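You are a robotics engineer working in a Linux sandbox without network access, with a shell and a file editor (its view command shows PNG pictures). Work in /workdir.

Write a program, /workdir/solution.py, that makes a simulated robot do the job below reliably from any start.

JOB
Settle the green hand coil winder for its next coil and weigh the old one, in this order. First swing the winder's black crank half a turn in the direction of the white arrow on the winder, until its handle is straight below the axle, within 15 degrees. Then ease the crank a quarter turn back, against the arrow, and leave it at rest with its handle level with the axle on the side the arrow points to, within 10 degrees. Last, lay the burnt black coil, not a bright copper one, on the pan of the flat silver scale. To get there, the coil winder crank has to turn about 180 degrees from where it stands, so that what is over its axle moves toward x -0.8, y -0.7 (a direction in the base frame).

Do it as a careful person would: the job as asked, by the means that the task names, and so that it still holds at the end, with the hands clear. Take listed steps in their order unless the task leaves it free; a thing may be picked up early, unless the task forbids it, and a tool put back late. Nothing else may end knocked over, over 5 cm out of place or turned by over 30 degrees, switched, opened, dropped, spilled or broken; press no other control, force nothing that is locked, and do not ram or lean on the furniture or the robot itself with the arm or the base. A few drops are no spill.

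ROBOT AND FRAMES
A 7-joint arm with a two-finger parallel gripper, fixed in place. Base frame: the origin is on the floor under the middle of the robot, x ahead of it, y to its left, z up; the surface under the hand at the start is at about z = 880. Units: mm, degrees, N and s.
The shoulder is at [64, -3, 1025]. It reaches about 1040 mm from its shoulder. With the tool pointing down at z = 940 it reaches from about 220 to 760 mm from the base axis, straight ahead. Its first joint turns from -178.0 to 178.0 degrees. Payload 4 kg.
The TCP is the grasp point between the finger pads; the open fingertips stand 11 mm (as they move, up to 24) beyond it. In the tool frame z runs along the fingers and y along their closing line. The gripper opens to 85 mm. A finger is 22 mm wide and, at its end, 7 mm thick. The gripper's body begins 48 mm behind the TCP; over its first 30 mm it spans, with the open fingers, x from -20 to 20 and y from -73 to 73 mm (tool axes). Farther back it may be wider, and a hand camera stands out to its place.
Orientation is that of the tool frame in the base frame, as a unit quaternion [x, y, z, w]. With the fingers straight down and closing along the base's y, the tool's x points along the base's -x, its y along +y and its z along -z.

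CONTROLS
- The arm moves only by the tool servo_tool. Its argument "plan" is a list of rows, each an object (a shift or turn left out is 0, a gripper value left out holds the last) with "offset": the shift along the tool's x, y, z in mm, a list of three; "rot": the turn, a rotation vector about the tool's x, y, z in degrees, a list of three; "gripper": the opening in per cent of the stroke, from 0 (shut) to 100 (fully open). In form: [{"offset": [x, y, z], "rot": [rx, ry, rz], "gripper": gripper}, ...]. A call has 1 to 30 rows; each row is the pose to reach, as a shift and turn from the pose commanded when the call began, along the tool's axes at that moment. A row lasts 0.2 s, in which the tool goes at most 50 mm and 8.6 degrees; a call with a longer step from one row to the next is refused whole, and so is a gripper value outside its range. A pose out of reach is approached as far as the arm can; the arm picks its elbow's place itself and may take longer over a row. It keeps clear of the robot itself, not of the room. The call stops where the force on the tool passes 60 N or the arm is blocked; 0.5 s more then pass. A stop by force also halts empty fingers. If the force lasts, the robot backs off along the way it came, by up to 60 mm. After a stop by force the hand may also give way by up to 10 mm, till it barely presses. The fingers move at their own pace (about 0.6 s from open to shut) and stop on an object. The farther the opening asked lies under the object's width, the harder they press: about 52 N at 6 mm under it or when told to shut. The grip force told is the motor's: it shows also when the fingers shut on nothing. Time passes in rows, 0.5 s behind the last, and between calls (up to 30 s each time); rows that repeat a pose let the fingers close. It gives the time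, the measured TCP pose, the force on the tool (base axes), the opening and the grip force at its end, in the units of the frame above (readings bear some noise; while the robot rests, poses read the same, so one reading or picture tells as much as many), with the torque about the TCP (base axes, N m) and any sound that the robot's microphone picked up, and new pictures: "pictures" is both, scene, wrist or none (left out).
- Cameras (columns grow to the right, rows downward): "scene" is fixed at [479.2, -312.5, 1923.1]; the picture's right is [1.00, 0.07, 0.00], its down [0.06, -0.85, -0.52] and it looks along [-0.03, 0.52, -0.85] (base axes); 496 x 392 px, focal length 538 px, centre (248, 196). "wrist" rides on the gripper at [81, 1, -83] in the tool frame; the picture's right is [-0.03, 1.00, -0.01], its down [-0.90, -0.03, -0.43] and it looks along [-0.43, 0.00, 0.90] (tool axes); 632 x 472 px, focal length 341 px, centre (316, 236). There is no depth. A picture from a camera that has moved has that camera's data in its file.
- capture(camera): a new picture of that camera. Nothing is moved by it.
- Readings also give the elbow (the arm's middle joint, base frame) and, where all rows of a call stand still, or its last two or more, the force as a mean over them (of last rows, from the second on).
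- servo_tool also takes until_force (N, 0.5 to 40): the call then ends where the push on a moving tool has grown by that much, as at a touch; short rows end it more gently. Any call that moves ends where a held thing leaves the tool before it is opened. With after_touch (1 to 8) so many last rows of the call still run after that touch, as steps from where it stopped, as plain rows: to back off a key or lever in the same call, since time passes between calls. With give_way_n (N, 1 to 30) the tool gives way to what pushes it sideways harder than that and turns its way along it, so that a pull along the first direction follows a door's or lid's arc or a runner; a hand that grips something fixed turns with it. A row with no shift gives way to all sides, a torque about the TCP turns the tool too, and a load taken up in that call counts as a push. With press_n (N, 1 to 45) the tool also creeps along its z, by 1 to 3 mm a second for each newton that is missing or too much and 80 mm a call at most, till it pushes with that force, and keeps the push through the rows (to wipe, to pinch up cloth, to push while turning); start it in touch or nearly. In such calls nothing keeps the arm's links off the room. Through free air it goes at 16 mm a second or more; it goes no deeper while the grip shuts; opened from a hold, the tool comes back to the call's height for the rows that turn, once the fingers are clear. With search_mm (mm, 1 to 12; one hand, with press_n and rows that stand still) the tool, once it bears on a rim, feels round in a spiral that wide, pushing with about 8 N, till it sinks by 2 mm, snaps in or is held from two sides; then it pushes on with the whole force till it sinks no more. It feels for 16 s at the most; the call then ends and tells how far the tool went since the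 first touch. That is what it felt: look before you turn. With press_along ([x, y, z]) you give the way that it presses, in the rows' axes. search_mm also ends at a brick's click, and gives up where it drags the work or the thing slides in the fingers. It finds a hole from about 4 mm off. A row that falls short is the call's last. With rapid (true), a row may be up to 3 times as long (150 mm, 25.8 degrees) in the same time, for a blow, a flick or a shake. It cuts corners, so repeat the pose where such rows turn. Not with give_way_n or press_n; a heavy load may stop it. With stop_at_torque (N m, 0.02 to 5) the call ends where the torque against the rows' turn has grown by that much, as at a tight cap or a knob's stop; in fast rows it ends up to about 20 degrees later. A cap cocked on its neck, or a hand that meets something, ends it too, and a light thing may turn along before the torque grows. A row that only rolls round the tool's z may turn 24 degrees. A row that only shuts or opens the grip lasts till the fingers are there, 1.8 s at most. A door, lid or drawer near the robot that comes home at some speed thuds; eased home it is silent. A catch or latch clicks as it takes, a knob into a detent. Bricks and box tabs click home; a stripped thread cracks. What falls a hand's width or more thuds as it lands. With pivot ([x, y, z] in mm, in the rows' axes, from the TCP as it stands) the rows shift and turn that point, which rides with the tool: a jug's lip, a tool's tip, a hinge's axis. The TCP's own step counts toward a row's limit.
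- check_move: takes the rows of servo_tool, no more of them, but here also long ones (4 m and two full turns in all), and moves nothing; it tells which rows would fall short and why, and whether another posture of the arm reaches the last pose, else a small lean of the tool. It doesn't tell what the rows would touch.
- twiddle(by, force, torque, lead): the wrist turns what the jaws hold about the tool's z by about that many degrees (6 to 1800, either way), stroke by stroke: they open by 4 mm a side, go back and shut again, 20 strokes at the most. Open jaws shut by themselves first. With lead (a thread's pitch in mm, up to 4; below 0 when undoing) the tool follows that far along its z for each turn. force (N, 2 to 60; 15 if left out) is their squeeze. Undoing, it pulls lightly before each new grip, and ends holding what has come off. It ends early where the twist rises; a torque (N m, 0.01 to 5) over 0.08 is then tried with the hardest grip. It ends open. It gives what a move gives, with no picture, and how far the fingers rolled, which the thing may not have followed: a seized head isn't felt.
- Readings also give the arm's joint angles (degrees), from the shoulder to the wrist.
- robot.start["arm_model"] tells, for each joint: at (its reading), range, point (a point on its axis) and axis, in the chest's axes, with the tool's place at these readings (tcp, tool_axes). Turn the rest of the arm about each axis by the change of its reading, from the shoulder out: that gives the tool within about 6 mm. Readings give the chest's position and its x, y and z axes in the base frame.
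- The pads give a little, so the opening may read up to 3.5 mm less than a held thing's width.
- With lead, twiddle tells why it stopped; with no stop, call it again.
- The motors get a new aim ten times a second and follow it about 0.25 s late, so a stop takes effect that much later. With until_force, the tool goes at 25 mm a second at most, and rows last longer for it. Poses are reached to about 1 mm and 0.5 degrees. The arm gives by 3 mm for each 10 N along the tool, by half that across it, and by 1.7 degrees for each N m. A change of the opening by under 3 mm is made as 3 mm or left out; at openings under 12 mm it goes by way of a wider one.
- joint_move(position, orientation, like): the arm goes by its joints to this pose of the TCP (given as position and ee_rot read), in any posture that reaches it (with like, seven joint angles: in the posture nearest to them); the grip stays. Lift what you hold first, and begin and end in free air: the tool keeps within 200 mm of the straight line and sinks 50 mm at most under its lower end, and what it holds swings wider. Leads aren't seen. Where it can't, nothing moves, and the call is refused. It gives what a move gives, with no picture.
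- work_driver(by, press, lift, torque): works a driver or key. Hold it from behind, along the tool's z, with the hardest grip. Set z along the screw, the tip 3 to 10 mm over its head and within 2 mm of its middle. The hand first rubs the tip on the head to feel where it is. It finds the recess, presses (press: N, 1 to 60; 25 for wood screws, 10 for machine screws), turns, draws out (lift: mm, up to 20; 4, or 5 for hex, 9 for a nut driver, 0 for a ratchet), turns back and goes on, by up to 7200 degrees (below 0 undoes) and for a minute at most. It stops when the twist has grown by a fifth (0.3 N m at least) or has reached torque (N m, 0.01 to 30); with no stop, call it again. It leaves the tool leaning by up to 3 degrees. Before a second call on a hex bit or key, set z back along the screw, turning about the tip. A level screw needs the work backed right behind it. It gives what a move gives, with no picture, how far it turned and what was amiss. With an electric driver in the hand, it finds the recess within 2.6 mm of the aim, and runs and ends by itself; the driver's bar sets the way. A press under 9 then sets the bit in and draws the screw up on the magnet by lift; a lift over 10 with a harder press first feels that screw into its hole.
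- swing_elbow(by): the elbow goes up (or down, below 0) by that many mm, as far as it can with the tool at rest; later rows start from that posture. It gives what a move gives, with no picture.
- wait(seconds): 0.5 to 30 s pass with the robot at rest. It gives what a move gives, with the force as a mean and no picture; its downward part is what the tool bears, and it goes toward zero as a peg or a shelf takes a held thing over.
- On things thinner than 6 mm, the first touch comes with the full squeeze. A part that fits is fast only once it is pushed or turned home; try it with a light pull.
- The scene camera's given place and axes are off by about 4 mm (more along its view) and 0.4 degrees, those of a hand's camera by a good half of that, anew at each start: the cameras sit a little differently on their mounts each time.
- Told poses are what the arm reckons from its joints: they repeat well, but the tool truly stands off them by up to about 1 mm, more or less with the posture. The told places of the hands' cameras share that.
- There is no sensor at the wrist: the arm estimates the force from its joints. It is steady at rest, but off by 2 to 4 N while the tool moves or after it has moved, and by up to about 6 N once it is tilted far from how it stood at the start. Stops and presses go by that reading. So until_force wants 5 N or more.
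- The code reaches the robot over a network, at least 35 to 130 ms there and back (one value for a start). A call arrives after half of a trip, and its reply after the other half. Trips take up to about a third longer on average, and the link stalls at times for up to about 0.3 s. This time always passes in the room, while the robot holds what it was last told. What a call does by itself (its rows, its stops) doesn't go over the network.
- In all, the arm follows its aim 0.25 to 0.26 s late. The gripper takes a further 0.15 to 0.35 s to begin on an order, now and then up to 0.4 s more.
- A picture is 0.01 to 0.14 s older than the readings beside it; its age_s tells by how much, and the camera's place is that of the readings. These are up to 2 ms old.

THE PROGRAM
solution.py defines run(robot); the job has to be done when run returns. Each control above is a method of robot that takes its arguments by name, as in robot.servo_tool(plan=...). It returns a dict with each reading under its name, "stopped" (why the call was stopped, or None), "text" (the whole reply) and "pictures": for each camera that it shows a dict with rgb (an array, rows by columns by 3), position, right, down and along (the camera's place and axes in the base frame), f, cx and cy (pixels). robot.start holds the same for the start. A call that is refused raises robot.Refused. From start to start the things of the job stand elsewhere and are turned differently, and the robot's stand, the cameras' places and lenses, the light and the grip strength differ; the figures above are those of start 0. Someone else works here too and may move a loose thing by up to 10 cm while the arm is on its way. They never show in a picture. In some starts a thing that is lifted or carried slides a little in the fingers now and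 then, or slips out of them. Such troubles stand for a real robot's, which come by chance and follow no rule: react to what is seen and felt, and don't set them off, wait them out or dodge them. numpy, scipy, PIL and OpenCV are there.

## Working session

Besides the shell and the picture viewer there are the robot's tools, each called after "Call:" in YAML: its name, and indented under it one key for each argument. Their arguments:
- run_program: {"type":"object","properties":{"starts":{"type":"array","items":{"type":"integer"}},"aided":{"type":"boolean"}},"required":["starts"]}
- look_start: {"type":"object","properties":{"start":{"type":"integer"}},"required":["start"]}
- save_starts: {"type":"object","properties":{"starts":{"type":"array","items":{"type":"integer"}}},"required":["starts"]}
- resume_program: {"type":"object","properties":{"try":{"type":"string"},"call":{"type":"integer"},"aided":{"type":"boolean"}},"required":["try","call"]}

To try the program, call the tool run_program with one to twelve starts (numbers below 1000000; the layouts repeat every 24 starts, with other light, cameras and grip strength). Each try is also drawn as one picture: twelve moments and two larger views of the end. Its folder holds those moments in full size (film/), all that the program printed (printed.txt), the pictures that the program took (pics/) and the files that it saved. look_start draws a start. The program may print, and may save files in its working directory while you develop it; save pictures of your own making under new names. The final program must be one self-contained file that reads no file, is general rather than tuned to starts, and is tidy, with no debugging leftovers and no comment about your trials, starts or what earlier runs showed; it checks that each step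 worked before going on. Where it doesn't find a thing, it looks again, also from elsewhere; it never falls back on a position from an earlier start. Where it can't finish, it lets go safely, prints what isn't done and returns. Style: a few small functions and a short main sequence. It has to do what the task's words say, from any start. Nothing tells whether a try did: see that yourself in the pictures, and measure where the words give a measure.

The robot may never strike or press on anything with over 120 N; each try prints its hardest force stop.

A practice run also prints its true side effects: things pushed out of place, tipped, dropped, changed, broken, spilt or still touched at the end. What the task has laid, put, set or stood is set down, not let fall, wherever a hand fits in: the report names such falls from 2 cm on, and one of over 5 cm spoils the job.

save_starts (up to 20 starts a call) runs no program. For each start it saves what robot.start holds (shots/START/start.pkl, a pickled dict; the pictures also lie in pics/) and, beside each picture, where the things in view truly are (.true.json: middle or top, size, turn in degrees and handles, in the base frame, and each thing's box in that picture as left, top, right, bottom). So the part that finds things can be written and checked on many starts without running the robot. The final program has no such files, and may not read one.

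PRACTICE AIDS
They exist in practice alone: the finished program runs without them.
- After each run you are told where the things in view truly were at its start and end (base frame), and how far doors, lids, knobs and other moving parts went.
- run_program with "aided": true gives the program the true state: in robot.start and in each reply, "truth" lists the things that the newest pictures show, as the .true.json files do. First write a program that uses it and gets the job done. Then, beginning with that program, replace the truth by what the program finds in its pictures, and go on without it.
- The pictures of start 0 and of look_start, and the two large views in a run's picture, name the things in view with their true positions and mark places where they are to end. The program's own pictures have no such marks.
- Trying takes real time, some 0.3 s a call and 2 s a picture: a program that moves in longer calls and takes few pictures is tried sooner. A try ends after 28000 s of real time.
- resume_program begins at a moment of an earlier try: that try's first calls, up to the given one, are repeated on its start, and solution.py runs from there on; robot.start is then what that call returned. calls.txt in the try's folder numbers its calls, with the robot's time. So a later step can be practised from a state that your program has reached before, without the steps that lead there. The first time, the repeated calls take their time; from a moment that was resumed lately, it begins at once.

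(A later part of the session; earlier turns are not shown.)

View /workdir/tmp/scene0.png

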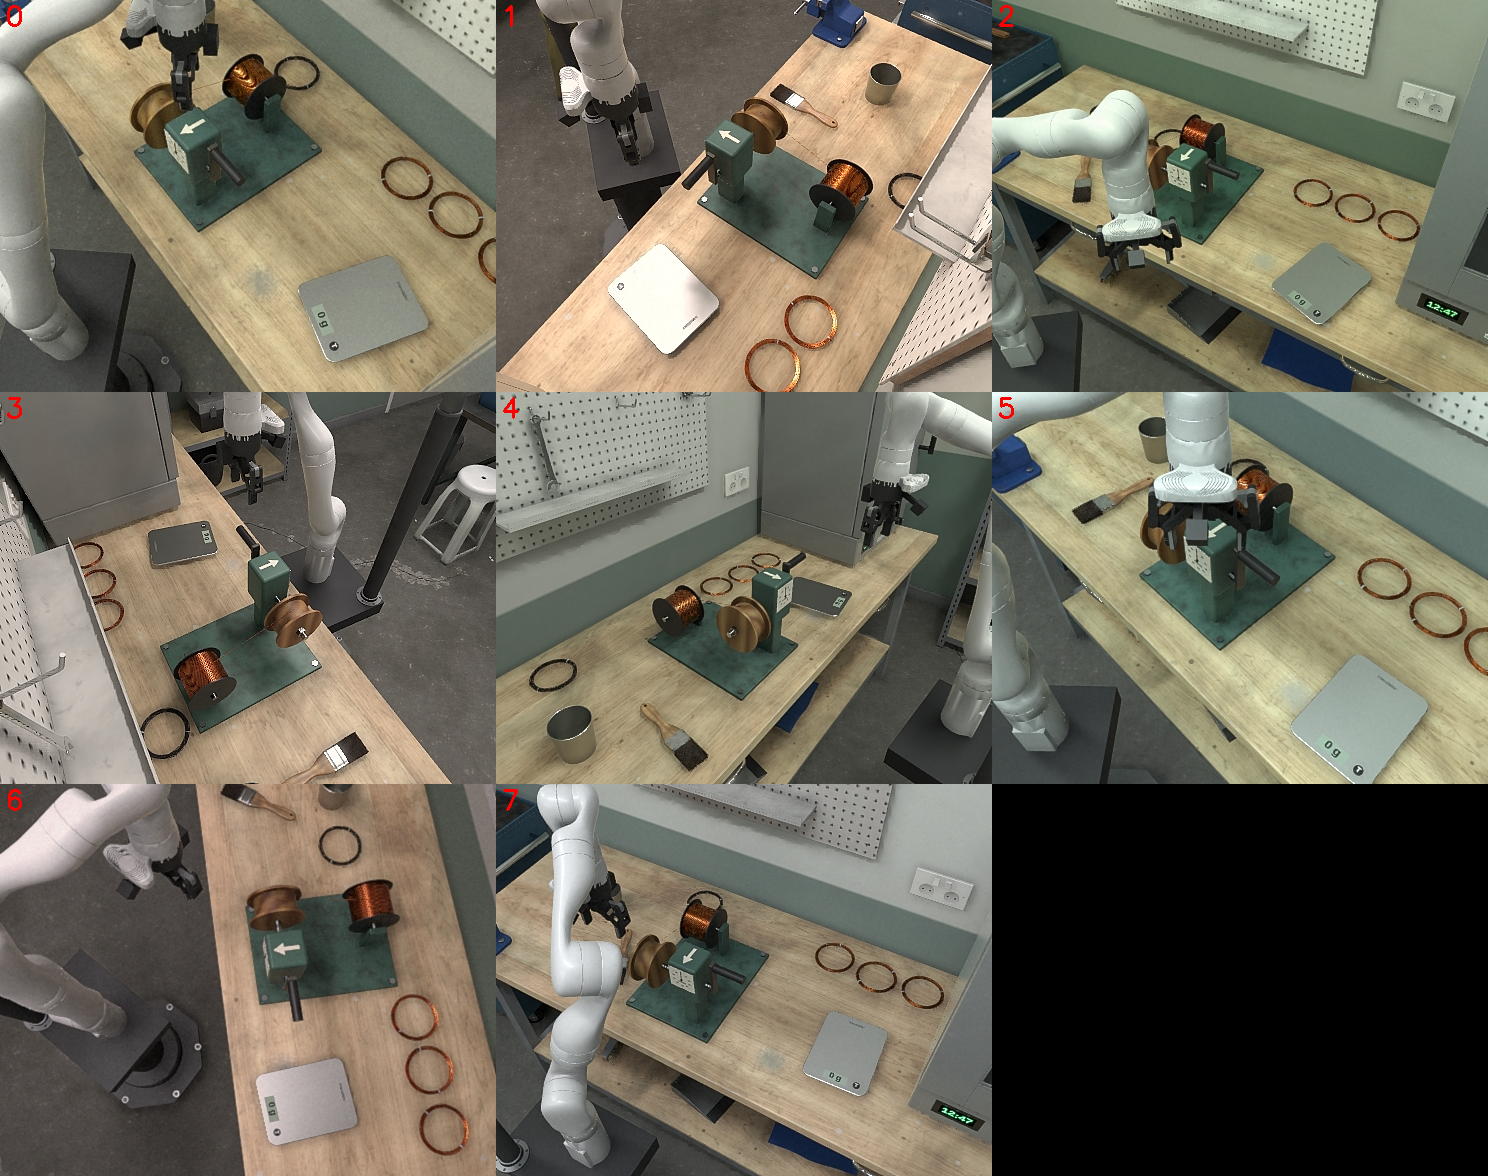

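View /workdir/tmp/wrist0.png

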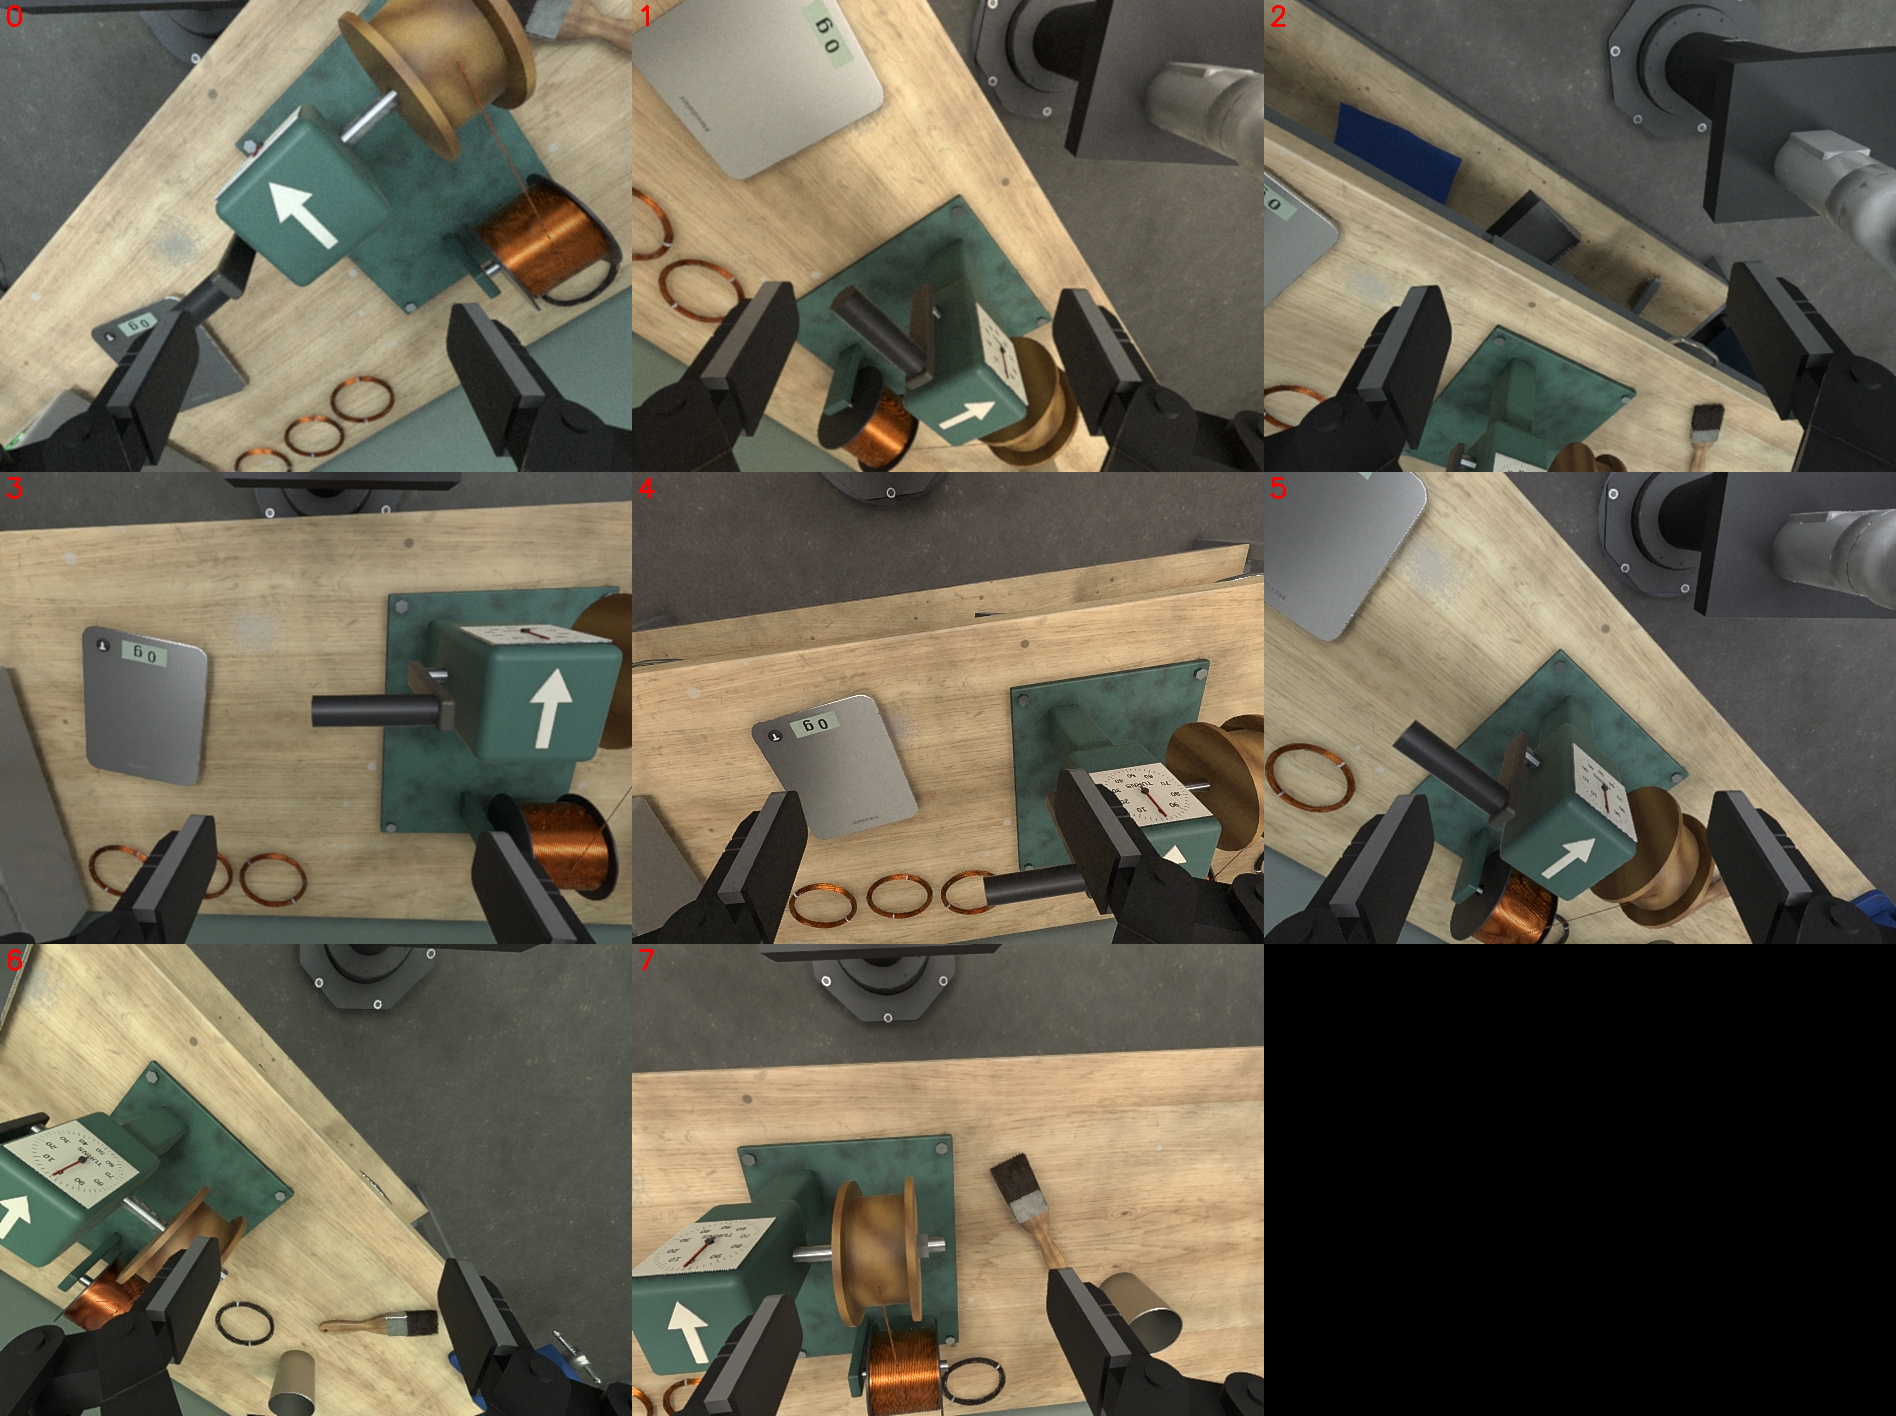

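View /workdir/tmp/scene1.png

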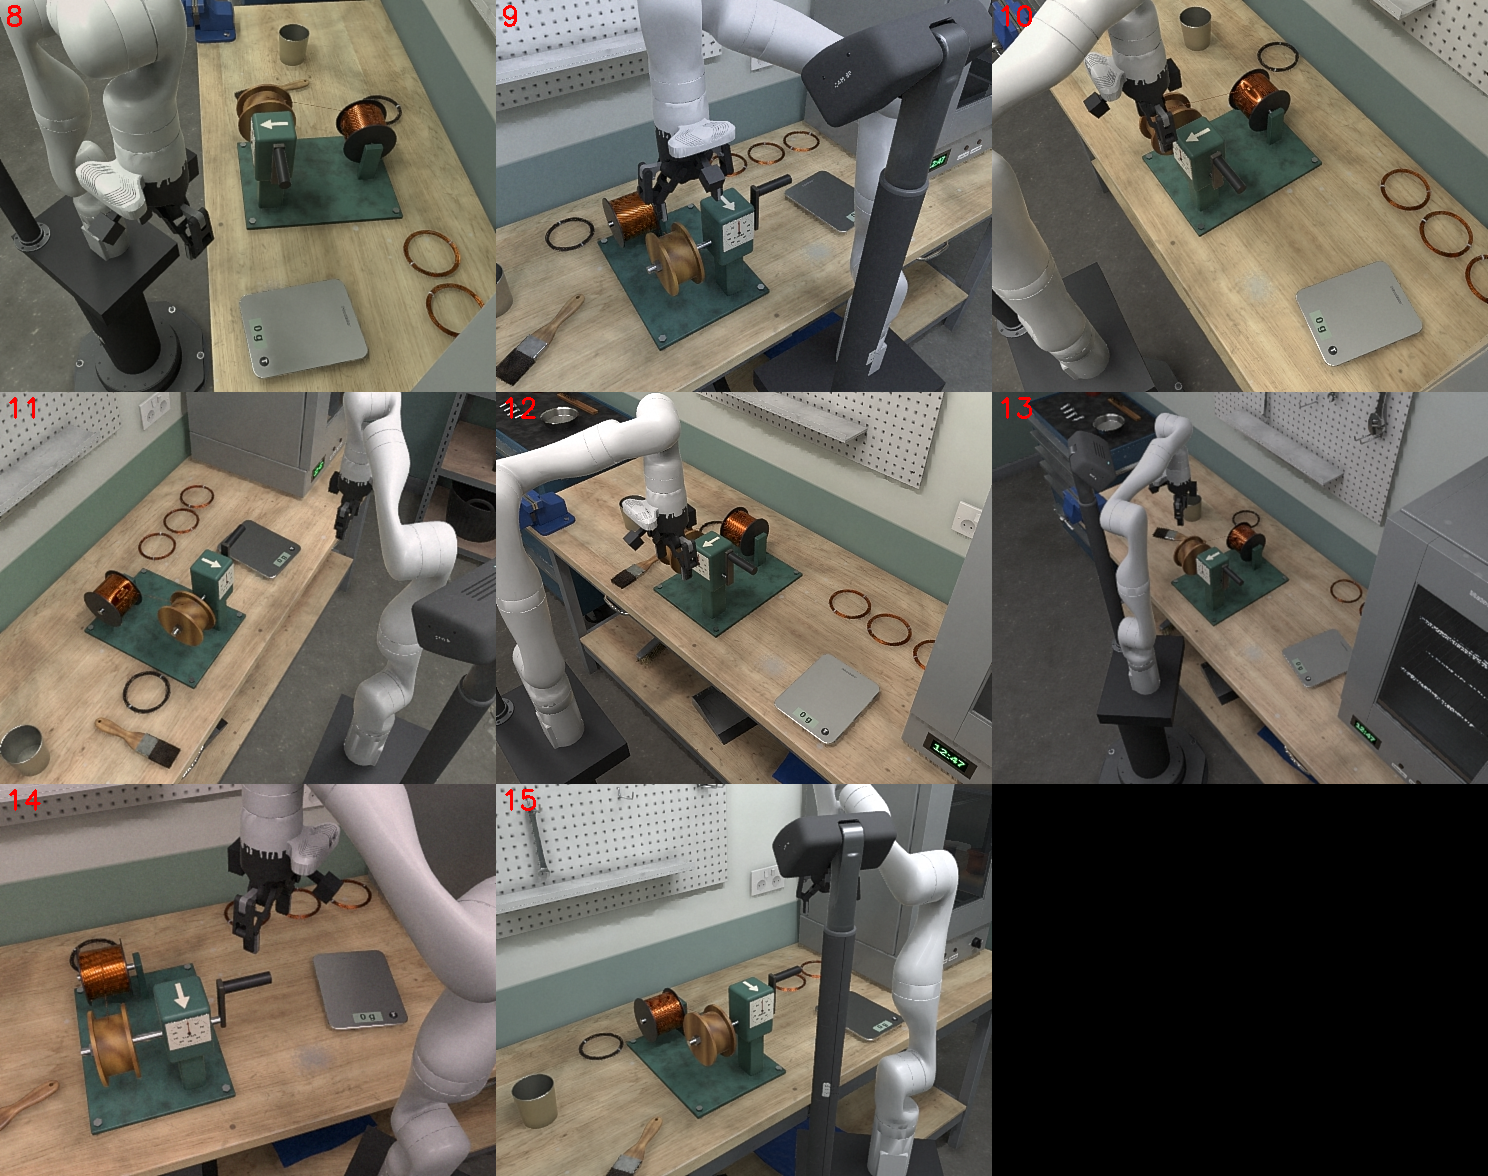

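View /workdir/tmp/wrist1.png

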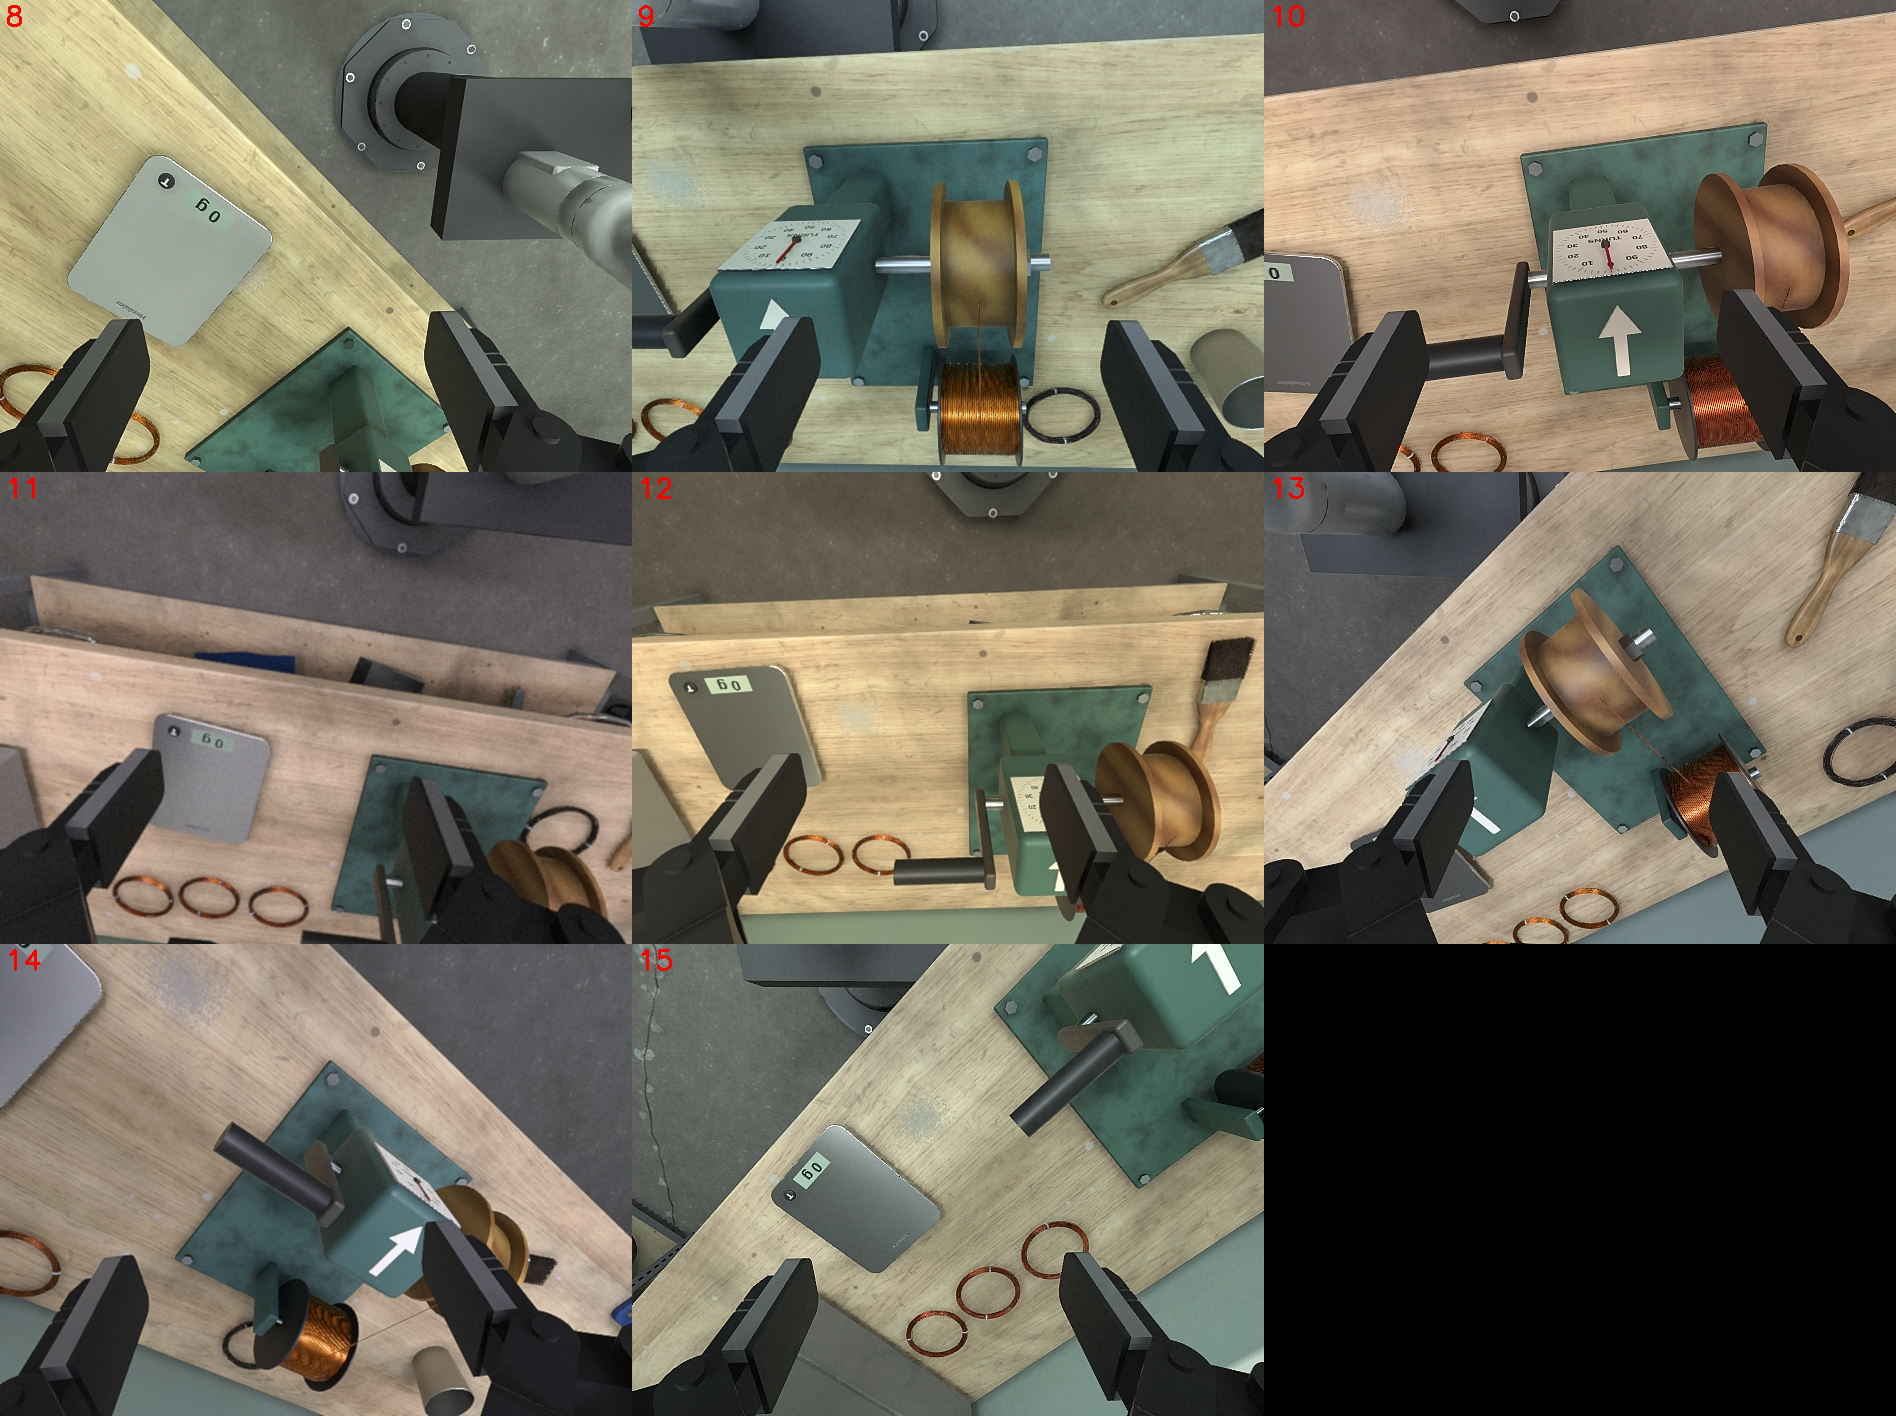

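```bash
cd /workdir; python -c "
import pickle,json
for s in range(16):
    d=pickle.load(open(f'shots/{s}/start.pkl','rb'))
    print('==',s,d['position'],d['ee_rot'],d['joint angles'],d['pictures']['scene']['position'],d['pictures']['scene']['along'],d['pictures']['scene']['f'],d['pictures']['wrist']['f'],d['pictures']['wrist']['rgb'].shape,d['pictures']['scene']['rgb'].shape)
    seen={}
    for c in ['scene','wrist']:
        for t in json.load(open(f'shots/{s}/pics/000_{c}.true.json'))['things']:
            t.pop('box',None);t.pop('shut_open',None);t.pop('moves',None)
            seen[t['name']]=t
    for t in seen.values(): print('   ',t)
"
```

```text
== 0 [338.1, 311.3, 1240.2] [0.0, 1.0, 0.0, 0.001] [50.7, 17.6, 4.6, 49.2, -1.4, 113.1, 133.1] [ 479.2 -312.5 1923.1] [-0.0344  0.5211 -0.8528] 538.5 341.3 (472, 632, 3) (392, 496, 3)
    {'name': 'coil winder crank', 'centre': [271.0, 377.0, 1056.0], 'handles': [[411.0, 217.0, 1130.0]], 'axis': [0.66, -0.75, 0.0], 'pivot': [335.0, 303.0, 1050.0], 'now': 0.0}
    {'name': 'burnt black coil', 'centre': [541.0, 696.0, 885.0], 'size': [122.0, 122.0, 11.0], 'yaw': 120.0, 'tilt': 0, 'foot_top_z': [879.0, 890.0]}
    {'name': 'wire scale pan', 'top': [699.0, 72.0, 897.0], 'size': [146.0, 140.0], 'yaw': -67.0}
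    {'name': 'turn counter hand', 'centre': [303.0, 275.0, 1093.0], 'axis': [0.75, 0.66, 0.0], 'pivot': [303.0, 275.0, 1090.0], 'now': 0.0}
    {'name': 'winder wire reel', 'centre': [436.0, 552.0, 980.0], 'axis': [0.66, -0.75, 0.0], 'pivot': [436.0, 552.0, 980.0], 'now': 0.0}
== 1 [71.4, -369.4, 1230.7] [-0.001, 1.0, 0.0, -0.001] [-69.1, 9.8, 25.6, 62.2, -4.3, 108.8, -86.9] [ 121.9 -919.9 1906.8] [ 0.1421  0.482  -0.8646] 456.8 360.5 (472, 632, 3) (392, 496, 3)
    {'name': 'coil winder crank', 'centre': [346.0, -272.0, 1047.0], 'handles': [[179.0, -404.0, 1121.0]], 'axis': [-0.79, -0.62, 0.0], 'pivot': [269.0, -332.0, 1041.0], 'now': 0.0}
    {'name': 'burnt black coil', 'centre': [728.0, -455.0, 876.0], 'size': [122.0, 122.0, 11.0], 'yaw': 0.0, 'tilt': 0, 'foot_top_z': [871.0, 882.0]}
    {'name': 'wire scale pan', 'top': [55.0, -568.0, 889.0], 'size': [146.0, 140.0], 'yaw': -151.0}
    {'name': 'turn counter hand', 'centre': [242.0, -298.0, 1084.0], 'axis': [0.62, -0.79, 0.0], 'pivot': [243.0, -299.0, 1081.0], 'now': 0.0}
    {'name': 'wire scale tare button', 'centre': [-43.0, -503.0, 890.0], 'handles': [[-43.0, -503.0, 891.0]], 'axis': [0.0, 0.0, -1.0], 'now': -0.0}
    {'name': 'wire scale', 'centre': [46.0, -552.0, 880.0], 'size': [170.0, 220.0, 18.0], 'yaw': -151.0, 'tilt': 0, 'foot_top_z': [871.0, 889.0]}
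== 2 [-101.1, -363.0, 1240.7] [0.0, 1.0, -0.001, 0.0] [-108.4, 14.3, 9.0, 53.8, -2.4, 112.0, -63.9] [-746.9 -442.5 2020.1] [ 0.7096 -0.1083 -0.6962] 538.5 396.7 (472, 632, 3) (392, 496, 3)
    {'name': 'coil winder crank', 'centre': [376.0, -399.0, 1057.0], 'handles': [[239.0, -563.0, 1130.0]], 'axis': [-0.64, -0.77, 0.0], 'pivot': [313.0, -474.0, 1050.0], 'now': 0.0}
    {'name': 'burnt black coil', 'centre': [698.0, -439.0, 886.0], 'size': [122.0, 122.0, 11.0], 'yaw': 126.0, 'tilt': 0, 'foot_top_z': [880.0, 891.0]}
    {'name': 'wire scale pan', 'top': [53.0, -795.0, 898.0], 'size': [146.0, 140.0], 'yaw': -145.0}
== 3 [373.1, 50.4, 1264.3] [0.001, 1.0, 0.0, 0.002] [123.0, -17.8, 83.1, 63.4, 20.1, 117.2, 149.2] [ 665.6  691.6 1798.3] [-0.2613 -0.55   -0.7932] 370.8 358.0 (472, 632, 3) (392, 496, 3)
    {'name': 'coil winder crank', 'centre': [362.0, 279.0, 1050.0], 'handles': [[375.0, 67.0, 1124.0]], 'axis': [0.06, -1.0, 0.0], 'pivot': [368.0, 182.0, 1044.0], 'now': 0.0}
    {'name': 'burnt black coil', 'centre': [731.0, 360.0, 879.0], 'size': [122.0, 122.0, 11.0], 'yaw': 155.0, 'tilt': 0, 'foot_top_z': [874.0, 885.0]}
    {'name': 'wire scale pan', 'top': [498.0, -224.0, 892.0], 'size': [146.0, 140.0], 'yaw': -100.0}
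    {'name': 'turn counter hand', 'centre': [325.0, 179.0, 1087.0], 'axis': [1.0, 0.06, 0.0], 'pivot': [325.0, 179.0, 1084.0], 'now': 0.0}
== 4 [367.9, 79.3, 1237.5] [0.0, 1.0, 0.0, 0.0] [125.5, -20.7, 77.2, 69.9, 22.1, 113.3, 139.9] [  -4.8  955.9 1656.8] [ 0.5862 -0.6038 -0.5402] 401.2 367.0 (472, 632, 3) (392, 496, 3)
    {'name': 'coil winder crank', 'centre': [534.0, 364.0, 1054.0], 'handles': [[553.0, 152.0, 1128.0]], 'axis': [0.09, -1.0, 0.0], 'pivot': [543.0, 266.0, 1048.0], 'now': 0.0}
    {'name': 'burnt black coil', 'centre': [888.0, 747.0, 883.0], 'size': [122.0, 122.0, 11.0], 'yaw': 115.0, 'tilt': 0, 'foot_top_z': [877.0, 888.0]}
    {'name': 'wire scale pan', 'top': [618.0, -43.0, 895.0], 'size': [146.0, 140.0], 'yaw': -77.0}
    {'name': 'turn counter hand', 'centre': [499.0, 263.0, 1091.0], 'axis': [1.0, 0.09, 0.0], 'pivot': [500.0, 263.0, 1088.0], 'now': 0.0}
    {'name': 'wire scale tare button', 'centre': [530.0, -120.0, 897.0], 'handles': [[530.0, -120.0, 898.0]], 'axis': [0.0, 0.0, -1.0], 'now': -0.0}
    {'name': 'wire scale', 'centre': [601.0, -47.0, 886.0], 'size': [170.0, 220.0, 18.0], 'yaw': -77.0, 'tilt': 0, 'foot_top_z': [877.0, 895.0]}
== 5 [120.3, -356.4, 1263.9] [0.0, 1.0, 0.0, 0.0] [-70.0, 10.4, 15.1, 54.3, -3.1, 115.5, -96.5] [-394.8 -413.1 1811.5] [ 0.6166  0.0127 -0.7872] 538.5 377.3 (472, 632, 3) (392, 496, 3)
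    {'name': 'coil winder crank', 'centre': [336.0, -286.0, 1054.0], 'handles': [[185.0, -436.0, 1127.0]], 'axis': [-0.71, -0.71, 0.0], 'pivot': [267.0, -355.0, 1047.0], 'now': 0.0}
    {'name': 'burnt black coil', 'centre': [717.0, -407.0, 883.0], 'size': [122.0, 122.0, 11.0], 'yaw': -75.0, 'tilt': 0, 'foot_top_z': [877.0, 888.0]}
    {'name': 'wire scale pan', 'top': [48.0, -637.0, 895.0], 'size': [146.0, 140.0], 'yaw': -131.0}
    {'name': 'turn counter hand', 'centre': [236.0, -325.0, 1090.0], 'axis': [0.71, -0.71, 0.0], 'pivot': [236.0, -325.0, 1087.0], 'now': 0.0}
== 6 [371.5, -62.1, 1241.1] [0.0, 1.0, 0.001, -0.001] [21.2, 2.5, 35.7, 68.3, -1.7, 109.8, -166.1] [ 173.2 -404.4 2037.7] [ 0.1725  0.137  -0.9754] 456.7 320.1 (472, 632, 3) (392, 496, 3)
    {'name': 'coil winder crank', 'centre': [498.0, -232.0, 1058.0], 'handles': [[352.0, -386.0, 1131.0]], 'axis': [-0.69, -0.72, 0.0], 'pivot': [431.0, -303.0, 1051.0], 'now': 0.0}
    {'name': 'burnt black coil', 'centre': [829.0, -209.0, 887.0], 'size': [122.0, 122.0, 11.0], 'yaw': -170.0, 'tilt': 0, 'foot_top_z': [881.0, 892.0]}
    {'name': 'wire scale pan', 'top': [240.0, -558.0, 899.0], 'size': [146.0, 140.0], 'yaw': -129.0}
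    {'name': 'turn counter hand', 'centre': [399.0, -273.0, 1095.0], 'axis': [0.72, -0.69, 0.0], 'pivot': [400.0, -273.0, 1091.0], 'now': 0.0}
== 7 [369.0, 74.9, 1245.5] [0.0, 1.0, 0.001, 0.001] [125.3, -19.9, 78.6, 68.0, 21.6, 114.4, 142.0] [-242.5 -617.9 2101.1] [ 0.5618  0.305  -0.769 ] 538.5 345.3 (472, 632, 3) (392, 496, 3)
    {'name': 'coil winder crank', 'centre': [461.0, 12.0, 1062.0], 'handles': [[458.0, -200.0, 1136.0]], 'axis': [-0.02, -1.0, 0.0], 'pivot': [459.0, -85.0, 1056.0], 'now': 0.0}
    {'name': 'burnt black coil', 'centre': [866.0, 133.0, 891.0], 'size': [122.0, 122.0, 11.0], 'yaw': -50.0, 'tilt': 0, 'foot_top_z': [885.0, 896.0]}
    {'name': 'wire scale pan', 'top': [560.0, -489.0, 903.0], 'size': [146.0, 140.0], 'yaw': -87.0}
    {'name': 'turn counter hand', 'centre': [416.0, -85.0, 1099.0], 'axis': [1.0, -0.02, 0.0], 'pivot': [416.0, -85.0, 1096.0], 'now': 0.0}
    {'name': 'varnish brush', 'centre': [543.0, 233.0, 894.0], 'size': [220.0, 51.0, 17.0], 'yaw': -155.0, 'tilt': 0, 'foot_top_z': [885.0, 902.0], 'handles': [[602.0, 260.0, 893.0]]}
    {'name': 'winder wire reel', 'centre': [701.0, 31.0, 985.0], 'axis': [-0.02, -1.0, 0.0], 'pivot': [701.0, 31.0, 985.0], 'now': 0.0}
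== 8 [-34.3, -374.9, 1238.7] [-0.001, 1.0, -0.001, 0.0] [-94.8, 12.6, 14.0, 56.6, -3.2, 111.1, -72.6] [-261.4 -687.9 1781.2] [ 0.4787  0.3837 -0.7897] 486.5 388.2 (472, 632, 3) (392, 496, 3)
    {'name': 'coil winder crank', 'centre': [390.0, -230.0, 1055.0], 'handles': [[236.0, -377.0, 1128.0]], 'axis': [-0.72, -0.69, 0.0], 'pivot': [319.0, -297.0, 1048.0], 'now': 0.0}
    {'name': 'burnt black coil', 'centre': [770.0, -340.0, 884.0], 'size': [122.0, 122.0, 11.0], 'yaw': 143.0, 'tilt': 0, 'foot_top_z': [878.0, 889.0]}
    {'name': 'wire scale pan', 'top': [126.0, -541.0, 896.0], 'size': [146.0, 140.0], 'yaw': -130.0}
    {'name': 'wire scale tare button', 'centre': [11.0, -516.0, 898.0], 'handles': [[11.0, -516.0, 899.0]], 'axis': [0.0, 0.0, -1.0], 'now': -0.0}
    {'name': 'wire scale', 'centre': [112.0, -529.0, 887.0], 'size': [170.0, 220.0, 18.0], 'yaw': -130.0, 'tilt': 0, 'foot_top_z': [878.0, 896.0]}
== 9 [207.2, 313.6, 1249.4] [0.0, 1.0, 0.0, 0.0] [65.1, 7.4, 0.6, 60.7, -0.1, 111.8, 115.4] [-312.7  534.6 1720.1] [ 0.6555 -0.4125 -0.6327] 467.2 397.1 (472, 632, 3) (392, 496, 3)
    {'name': 'coil winder crank', 'centre': [284.0, 301.0, 1066.0], 'handles': [[289.0, 89.0, 1139.0]], 'axis': [0.02, -1.0, 0.0], 'pivot': [286.0, 204.0, 1059.0], 'now': 0.0}
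    {'name': 'burnt black coil', 'centre': [650.0, 459.0, 895.0], 'size': [122.0, 122.0, 11.0], 'yaw': -167.0, 'tilt': 0, 'foot_top_z': [889.0, 900.0]}
    {'name': 'wire scale pan', 'top': [414.0, -184.0, 907.0], 'size': [146.0, 140.0], 'yaw': -81.0}
    {'name': 'turn counter hand', 'centre': [243.0, 203.0, 1103.0], 'axis': [1.0, 0.02, 0.0], 'pivot': [243.0, 203.0, 1099.0], 'now': 0.0}
    {'name': 'winder wire reel', 'centre': [523.0, 329.0, 989.0], 'axis': [0.02, -1.0, 0.0], 'pivot': [523.0, 329.0, 989.0], 'now': 0.0}
== 10 [355.1, 123.3, 1244.8] [0.0, 1.0, 0.0, 0.0] [13.0, 3.8, -10.6, 65.9, 0.7, 110.4, 156.7] [ 198.4 -439.2 1917.9] [ 0.2683  0.465  -0.8437] 515.8 403.0 (472, 632, 3) (392, 496, 3)
    {'name': 'coil winder crank', 'centre': [437.0, 249.0, 1061.0], 'handles': [[454.0, 37.0, 1135.0]], 'axis': [0.08, -1.0, 0.0], 'pivot': [445.0, 151.0, 1055.0], 'now': 0.0}
    {'name': 'burnt black coil', 'centre': [856.0, 482.0, 890.0], 'size': [122.0, 122.0, 11.0], 'yaw': 50.0, 'tilt': 0, 'foot_top_z': [885.0, 896.0]}
    {'name': 'wire scale pan', 'top': [612.0, -247.0, 903.0], 'size': [146.0, 140.0], 'yaw': -99.0}
    {'name': 'turn counter hand', 'centre': [402.0, 148.0, 1098.0], 'axis': [1.0, 0.08, 0.0], 'pivot': [402.0, 148.0, 1095.0], 'now': 0.0}
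    {'name': 'winder wire reel', 'centre': [674.0, 291.0, 985.0], 'axis': [0.08, -1.0, 0.0], 'pivot': [674.0, 291.0, 985.0], 'now': 0.0}
== 11 [269.1, -263.2, 1236.4] [0.0, 1.0, 0.0, 0.0] [-32.1, 5.0, 22.9, 66.4, -2.1, 109.0, -125.7] [  67.6  662.5 2084. ] [ 0.2866 -0.5774 -0.7645] 538.5 354.7 (472, 632, 3) (392, 496, 3)
    {'name': 'coil winder crank', 'centre': [546.0, 3.0, 1053.0], 'handles': [[534.0, -209.0, 1126.0]], 'axis': [-0.05, -1.0, 0.0], 'pivot': [541.0, -94.0, 1046.0], 'now': 0.0}
    {'name': 'burnt black coil', 'centre': [594.0, 169.0, 882.0], 'size': [122.0, 122.0, 11.0], 'yaw': -102.0, 'tilt': 0, 'foot_top_z': [876.0, 887.0]}
    {'name': 'wire scale pan', 'top': [575.0, -412.0, 894.0], 'size': [146.0, 140.0], 'yaw': -100.0}
    {'name': 'wire scale tare button', 'centre': [463.0, -447.0, 895.0], 'handles': [[463.0, -447.0, 897.0]], 'axis': [0.0, 0.0, -1.0], 'now': -0.0}
== 12 [348.1, -142.3, 1241.8] [-0.001, 1.0, 0.0, 0.0] [-2.0, 3.1, 27.1, 67.4, -1.5, 109.9, -151.4] [ -93.5 -891.6 1950.4] [ 0.4738  0.5678 -0.6731] 538.5 326.8 (472, 632, 3) (392, 496, 3)
    {'name': 'coil winder crank', 'centre': [523.0, 75.0, 1058.0], 'handles': [[543.0, -137.0, 1132.0]], 'axis': [0.09, -1.0, 0.0], 'pivot': [532.0, -22.0, 1052.0], 'now': 0.0}
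    {'name': 'burnt black coil', 'centre': [770.0, 275.0, 887.0], 'size': [122.0, 122.0, 11.0], 'yaw': 17.0, 'tilt': 0, 'foot_top_z': [882.0, 893.0]}
    {'name': 'wire scale pan', 'top': [581.0, -422.0, 900.0], 'size': [146.0, 140.0], 'yaw': -83.0}
== 13 [181.1, 330.0, 1239.1] [0.001, 1.0, 0.001, 0.001] [74.4, 7.4, 5.9, 62.8, -0.8, 109.7, 111.1] [  433.8 -1027.8  2345.6] [-0.039   0.6839 -0.7286] 538.5 344.5 (472, 632, 3) (392, 496, 3)
    {'name': 'coil winder crank', 'centre': [219.0, 319.0, 1055.0], 'handles': [[360.0, 161.0, 1129.0]], 'axis': [0.67, -0.75, 0.0], 'pivot': [284.0, 246.0, 1049.0], 'now': 0.0}
    {'name': 'burnt black coil', 'centre': [373.0, 742.0, 884.0], 'size': [122.0, 122.0, 11.0], 'yaw': -133.0, 'tilt': 0, 'foot_top_z': [879.0, 890.0]}
    {'name': 'wire scale pan', 'top': [670.0, 45.0, 897.0], 'size': [146.0, 140.0], 'yaw': -60.0}
    {'name': 'turn counter hand', 'centre': [251.0, 217.0, 1092.0], 'axis': [0.75, 0.67, 0.0], 'pivot': [252.0, 218.0, 1089.0], 'now': 0.0}
    {'name': 'winder wire reel', 'centre': [383.0, 496.0, 979.0], 'axis': [0.67, -0.75, 0.0], 'pivot': [383.0, 496.0, 979.0], 'now': 0.0}
== 14 [373.0, -46.9, 1270.5] [0.001, 1.0, 0.0, 0.001] [47.9, 6.0, 67.9, 61.6, -6.2, 115.9, -162.8] [ 114.   460.1 1780.3] [ 0.3395 -0.578  -0.7421] 538.5 391.7 (472, 632, 3) (392, 496, 3)
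    {'name': 'coil winder crank', 'centre': [550.0, 101.0, 1050.0], 'handles': [[407.0, -56.0, 1124.0]], 'axis': [-0.68, -0.74, 0.0], 'pivot': [485.0, 29.0, 1044.0], 'now': 0.0}
    {'name': 'burnt black coil', 'centre': [870.0, -130.0, 879.0], 'size': [122.0, 122.0, 11.0], 'yaw': -169.0, 'tilt': 0, 'foot_top_z': [874.0, 885.0]}
    {'name': 'wire scale pan', 'top': [309.0, -358.0, 892.0], 'size': [146.0, 140.0], 'yaw': -144.0}
    {'name': 'turn counter hand', 'centre': [453.0, 59.0, 1087.0], 'axis': [0.74, -0.68, 0.0], 'pivot': [453.0, 58.0, 1084.0], 'now': 0.0}
== 15 [333.3, 174.7, 1278.1] [-0.001, 1.0, 0.001, 0.0] [27.4, 6.3, -6.1, 56.3, 0.7, 117.3, 147.0] [-865.8  233.9 1760.6] [ 0.8641  0.0945 -0.4944] 538.5 327.7 (472, 632, 3) (392, 496, 3)
    {'name': 'coil winder crank', 'centre': [142.0, 412.0, 1055.0], 'handles': [[289.0, 259.0, 1129.0]], 'axis': [0.69, -0.72, 0.0], 'pivot': [210.0, 342.0, 1049.0], 'now': 0.0}
    {'name': 'burnt black coil', 'centre': [272.0, 758.0, 884.0], 'size': [122.0, 122.0, 11.0], 'yaw': 76.0, 'tilt': 0, 'foot_top_z': [879.0, 890.0]}
    {'name': 'wire scale pan', 'top': [505.0, 62.0, 897.0], 'size': [146.0, 140.0], 'yaw': -45.0}
    {'name': 'wire scale', 'centre': [492.0, 49.0, 888.0], 'size': [170.0, 220.0, 18.0], 'yaw': -45.0, 'tilt': 0, 'foot_top_z': [879.0, 897.0]}
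```

Call:
save_starts:
  starts: [16,17,18,19,20,21,22,23,24,25,28,52,34,76]

```text
shots/16: start.pkl, pics/000_scene.true.json, pics/000_wrist.true.json
shots/17: start.pkl, pics/000_scene.true.json, pics/000_wrist.true.json
shots/18: start.pkl, pics/000_scene.true.json, pics/000_wrist.true.json
shots/19: start.pkl, pics/000_scene.true.json, pics/000_wrist.true.json
shots/20: start.pkl, pics/000_scene.true.json, pics/000_wrist.true.json
shots/21: start.pkl, pics/000_scene.true.json, pics/000_wrist.true.json
shots/22: start.pkl, pics/000_scene.true.json, pics/000_wrist.true.json
shots/23: start.pkl, pics/000_scene.true.json, pics/000_wrist.true.json
shots/24: start.pkl, pics/000_scene.true.json, pics/000_wrist.true.json
shots/25: start.pkl, pics/000_scene.true.json, pics/000_wrist.true.json
shots/28: start.pkl, pics/000_scene.true.json, pics/000_wrist.true.json
shots/52: start.pkl, pics/000_scene.true.json, pics/000_wrist.true.json
shots/34: start.pkl, pics/000_scene.true.json, pics/000_wrist.true.json
shots/76: start.pkl, pics/000_scene.true.json, pics/000_wrist.true.json
```

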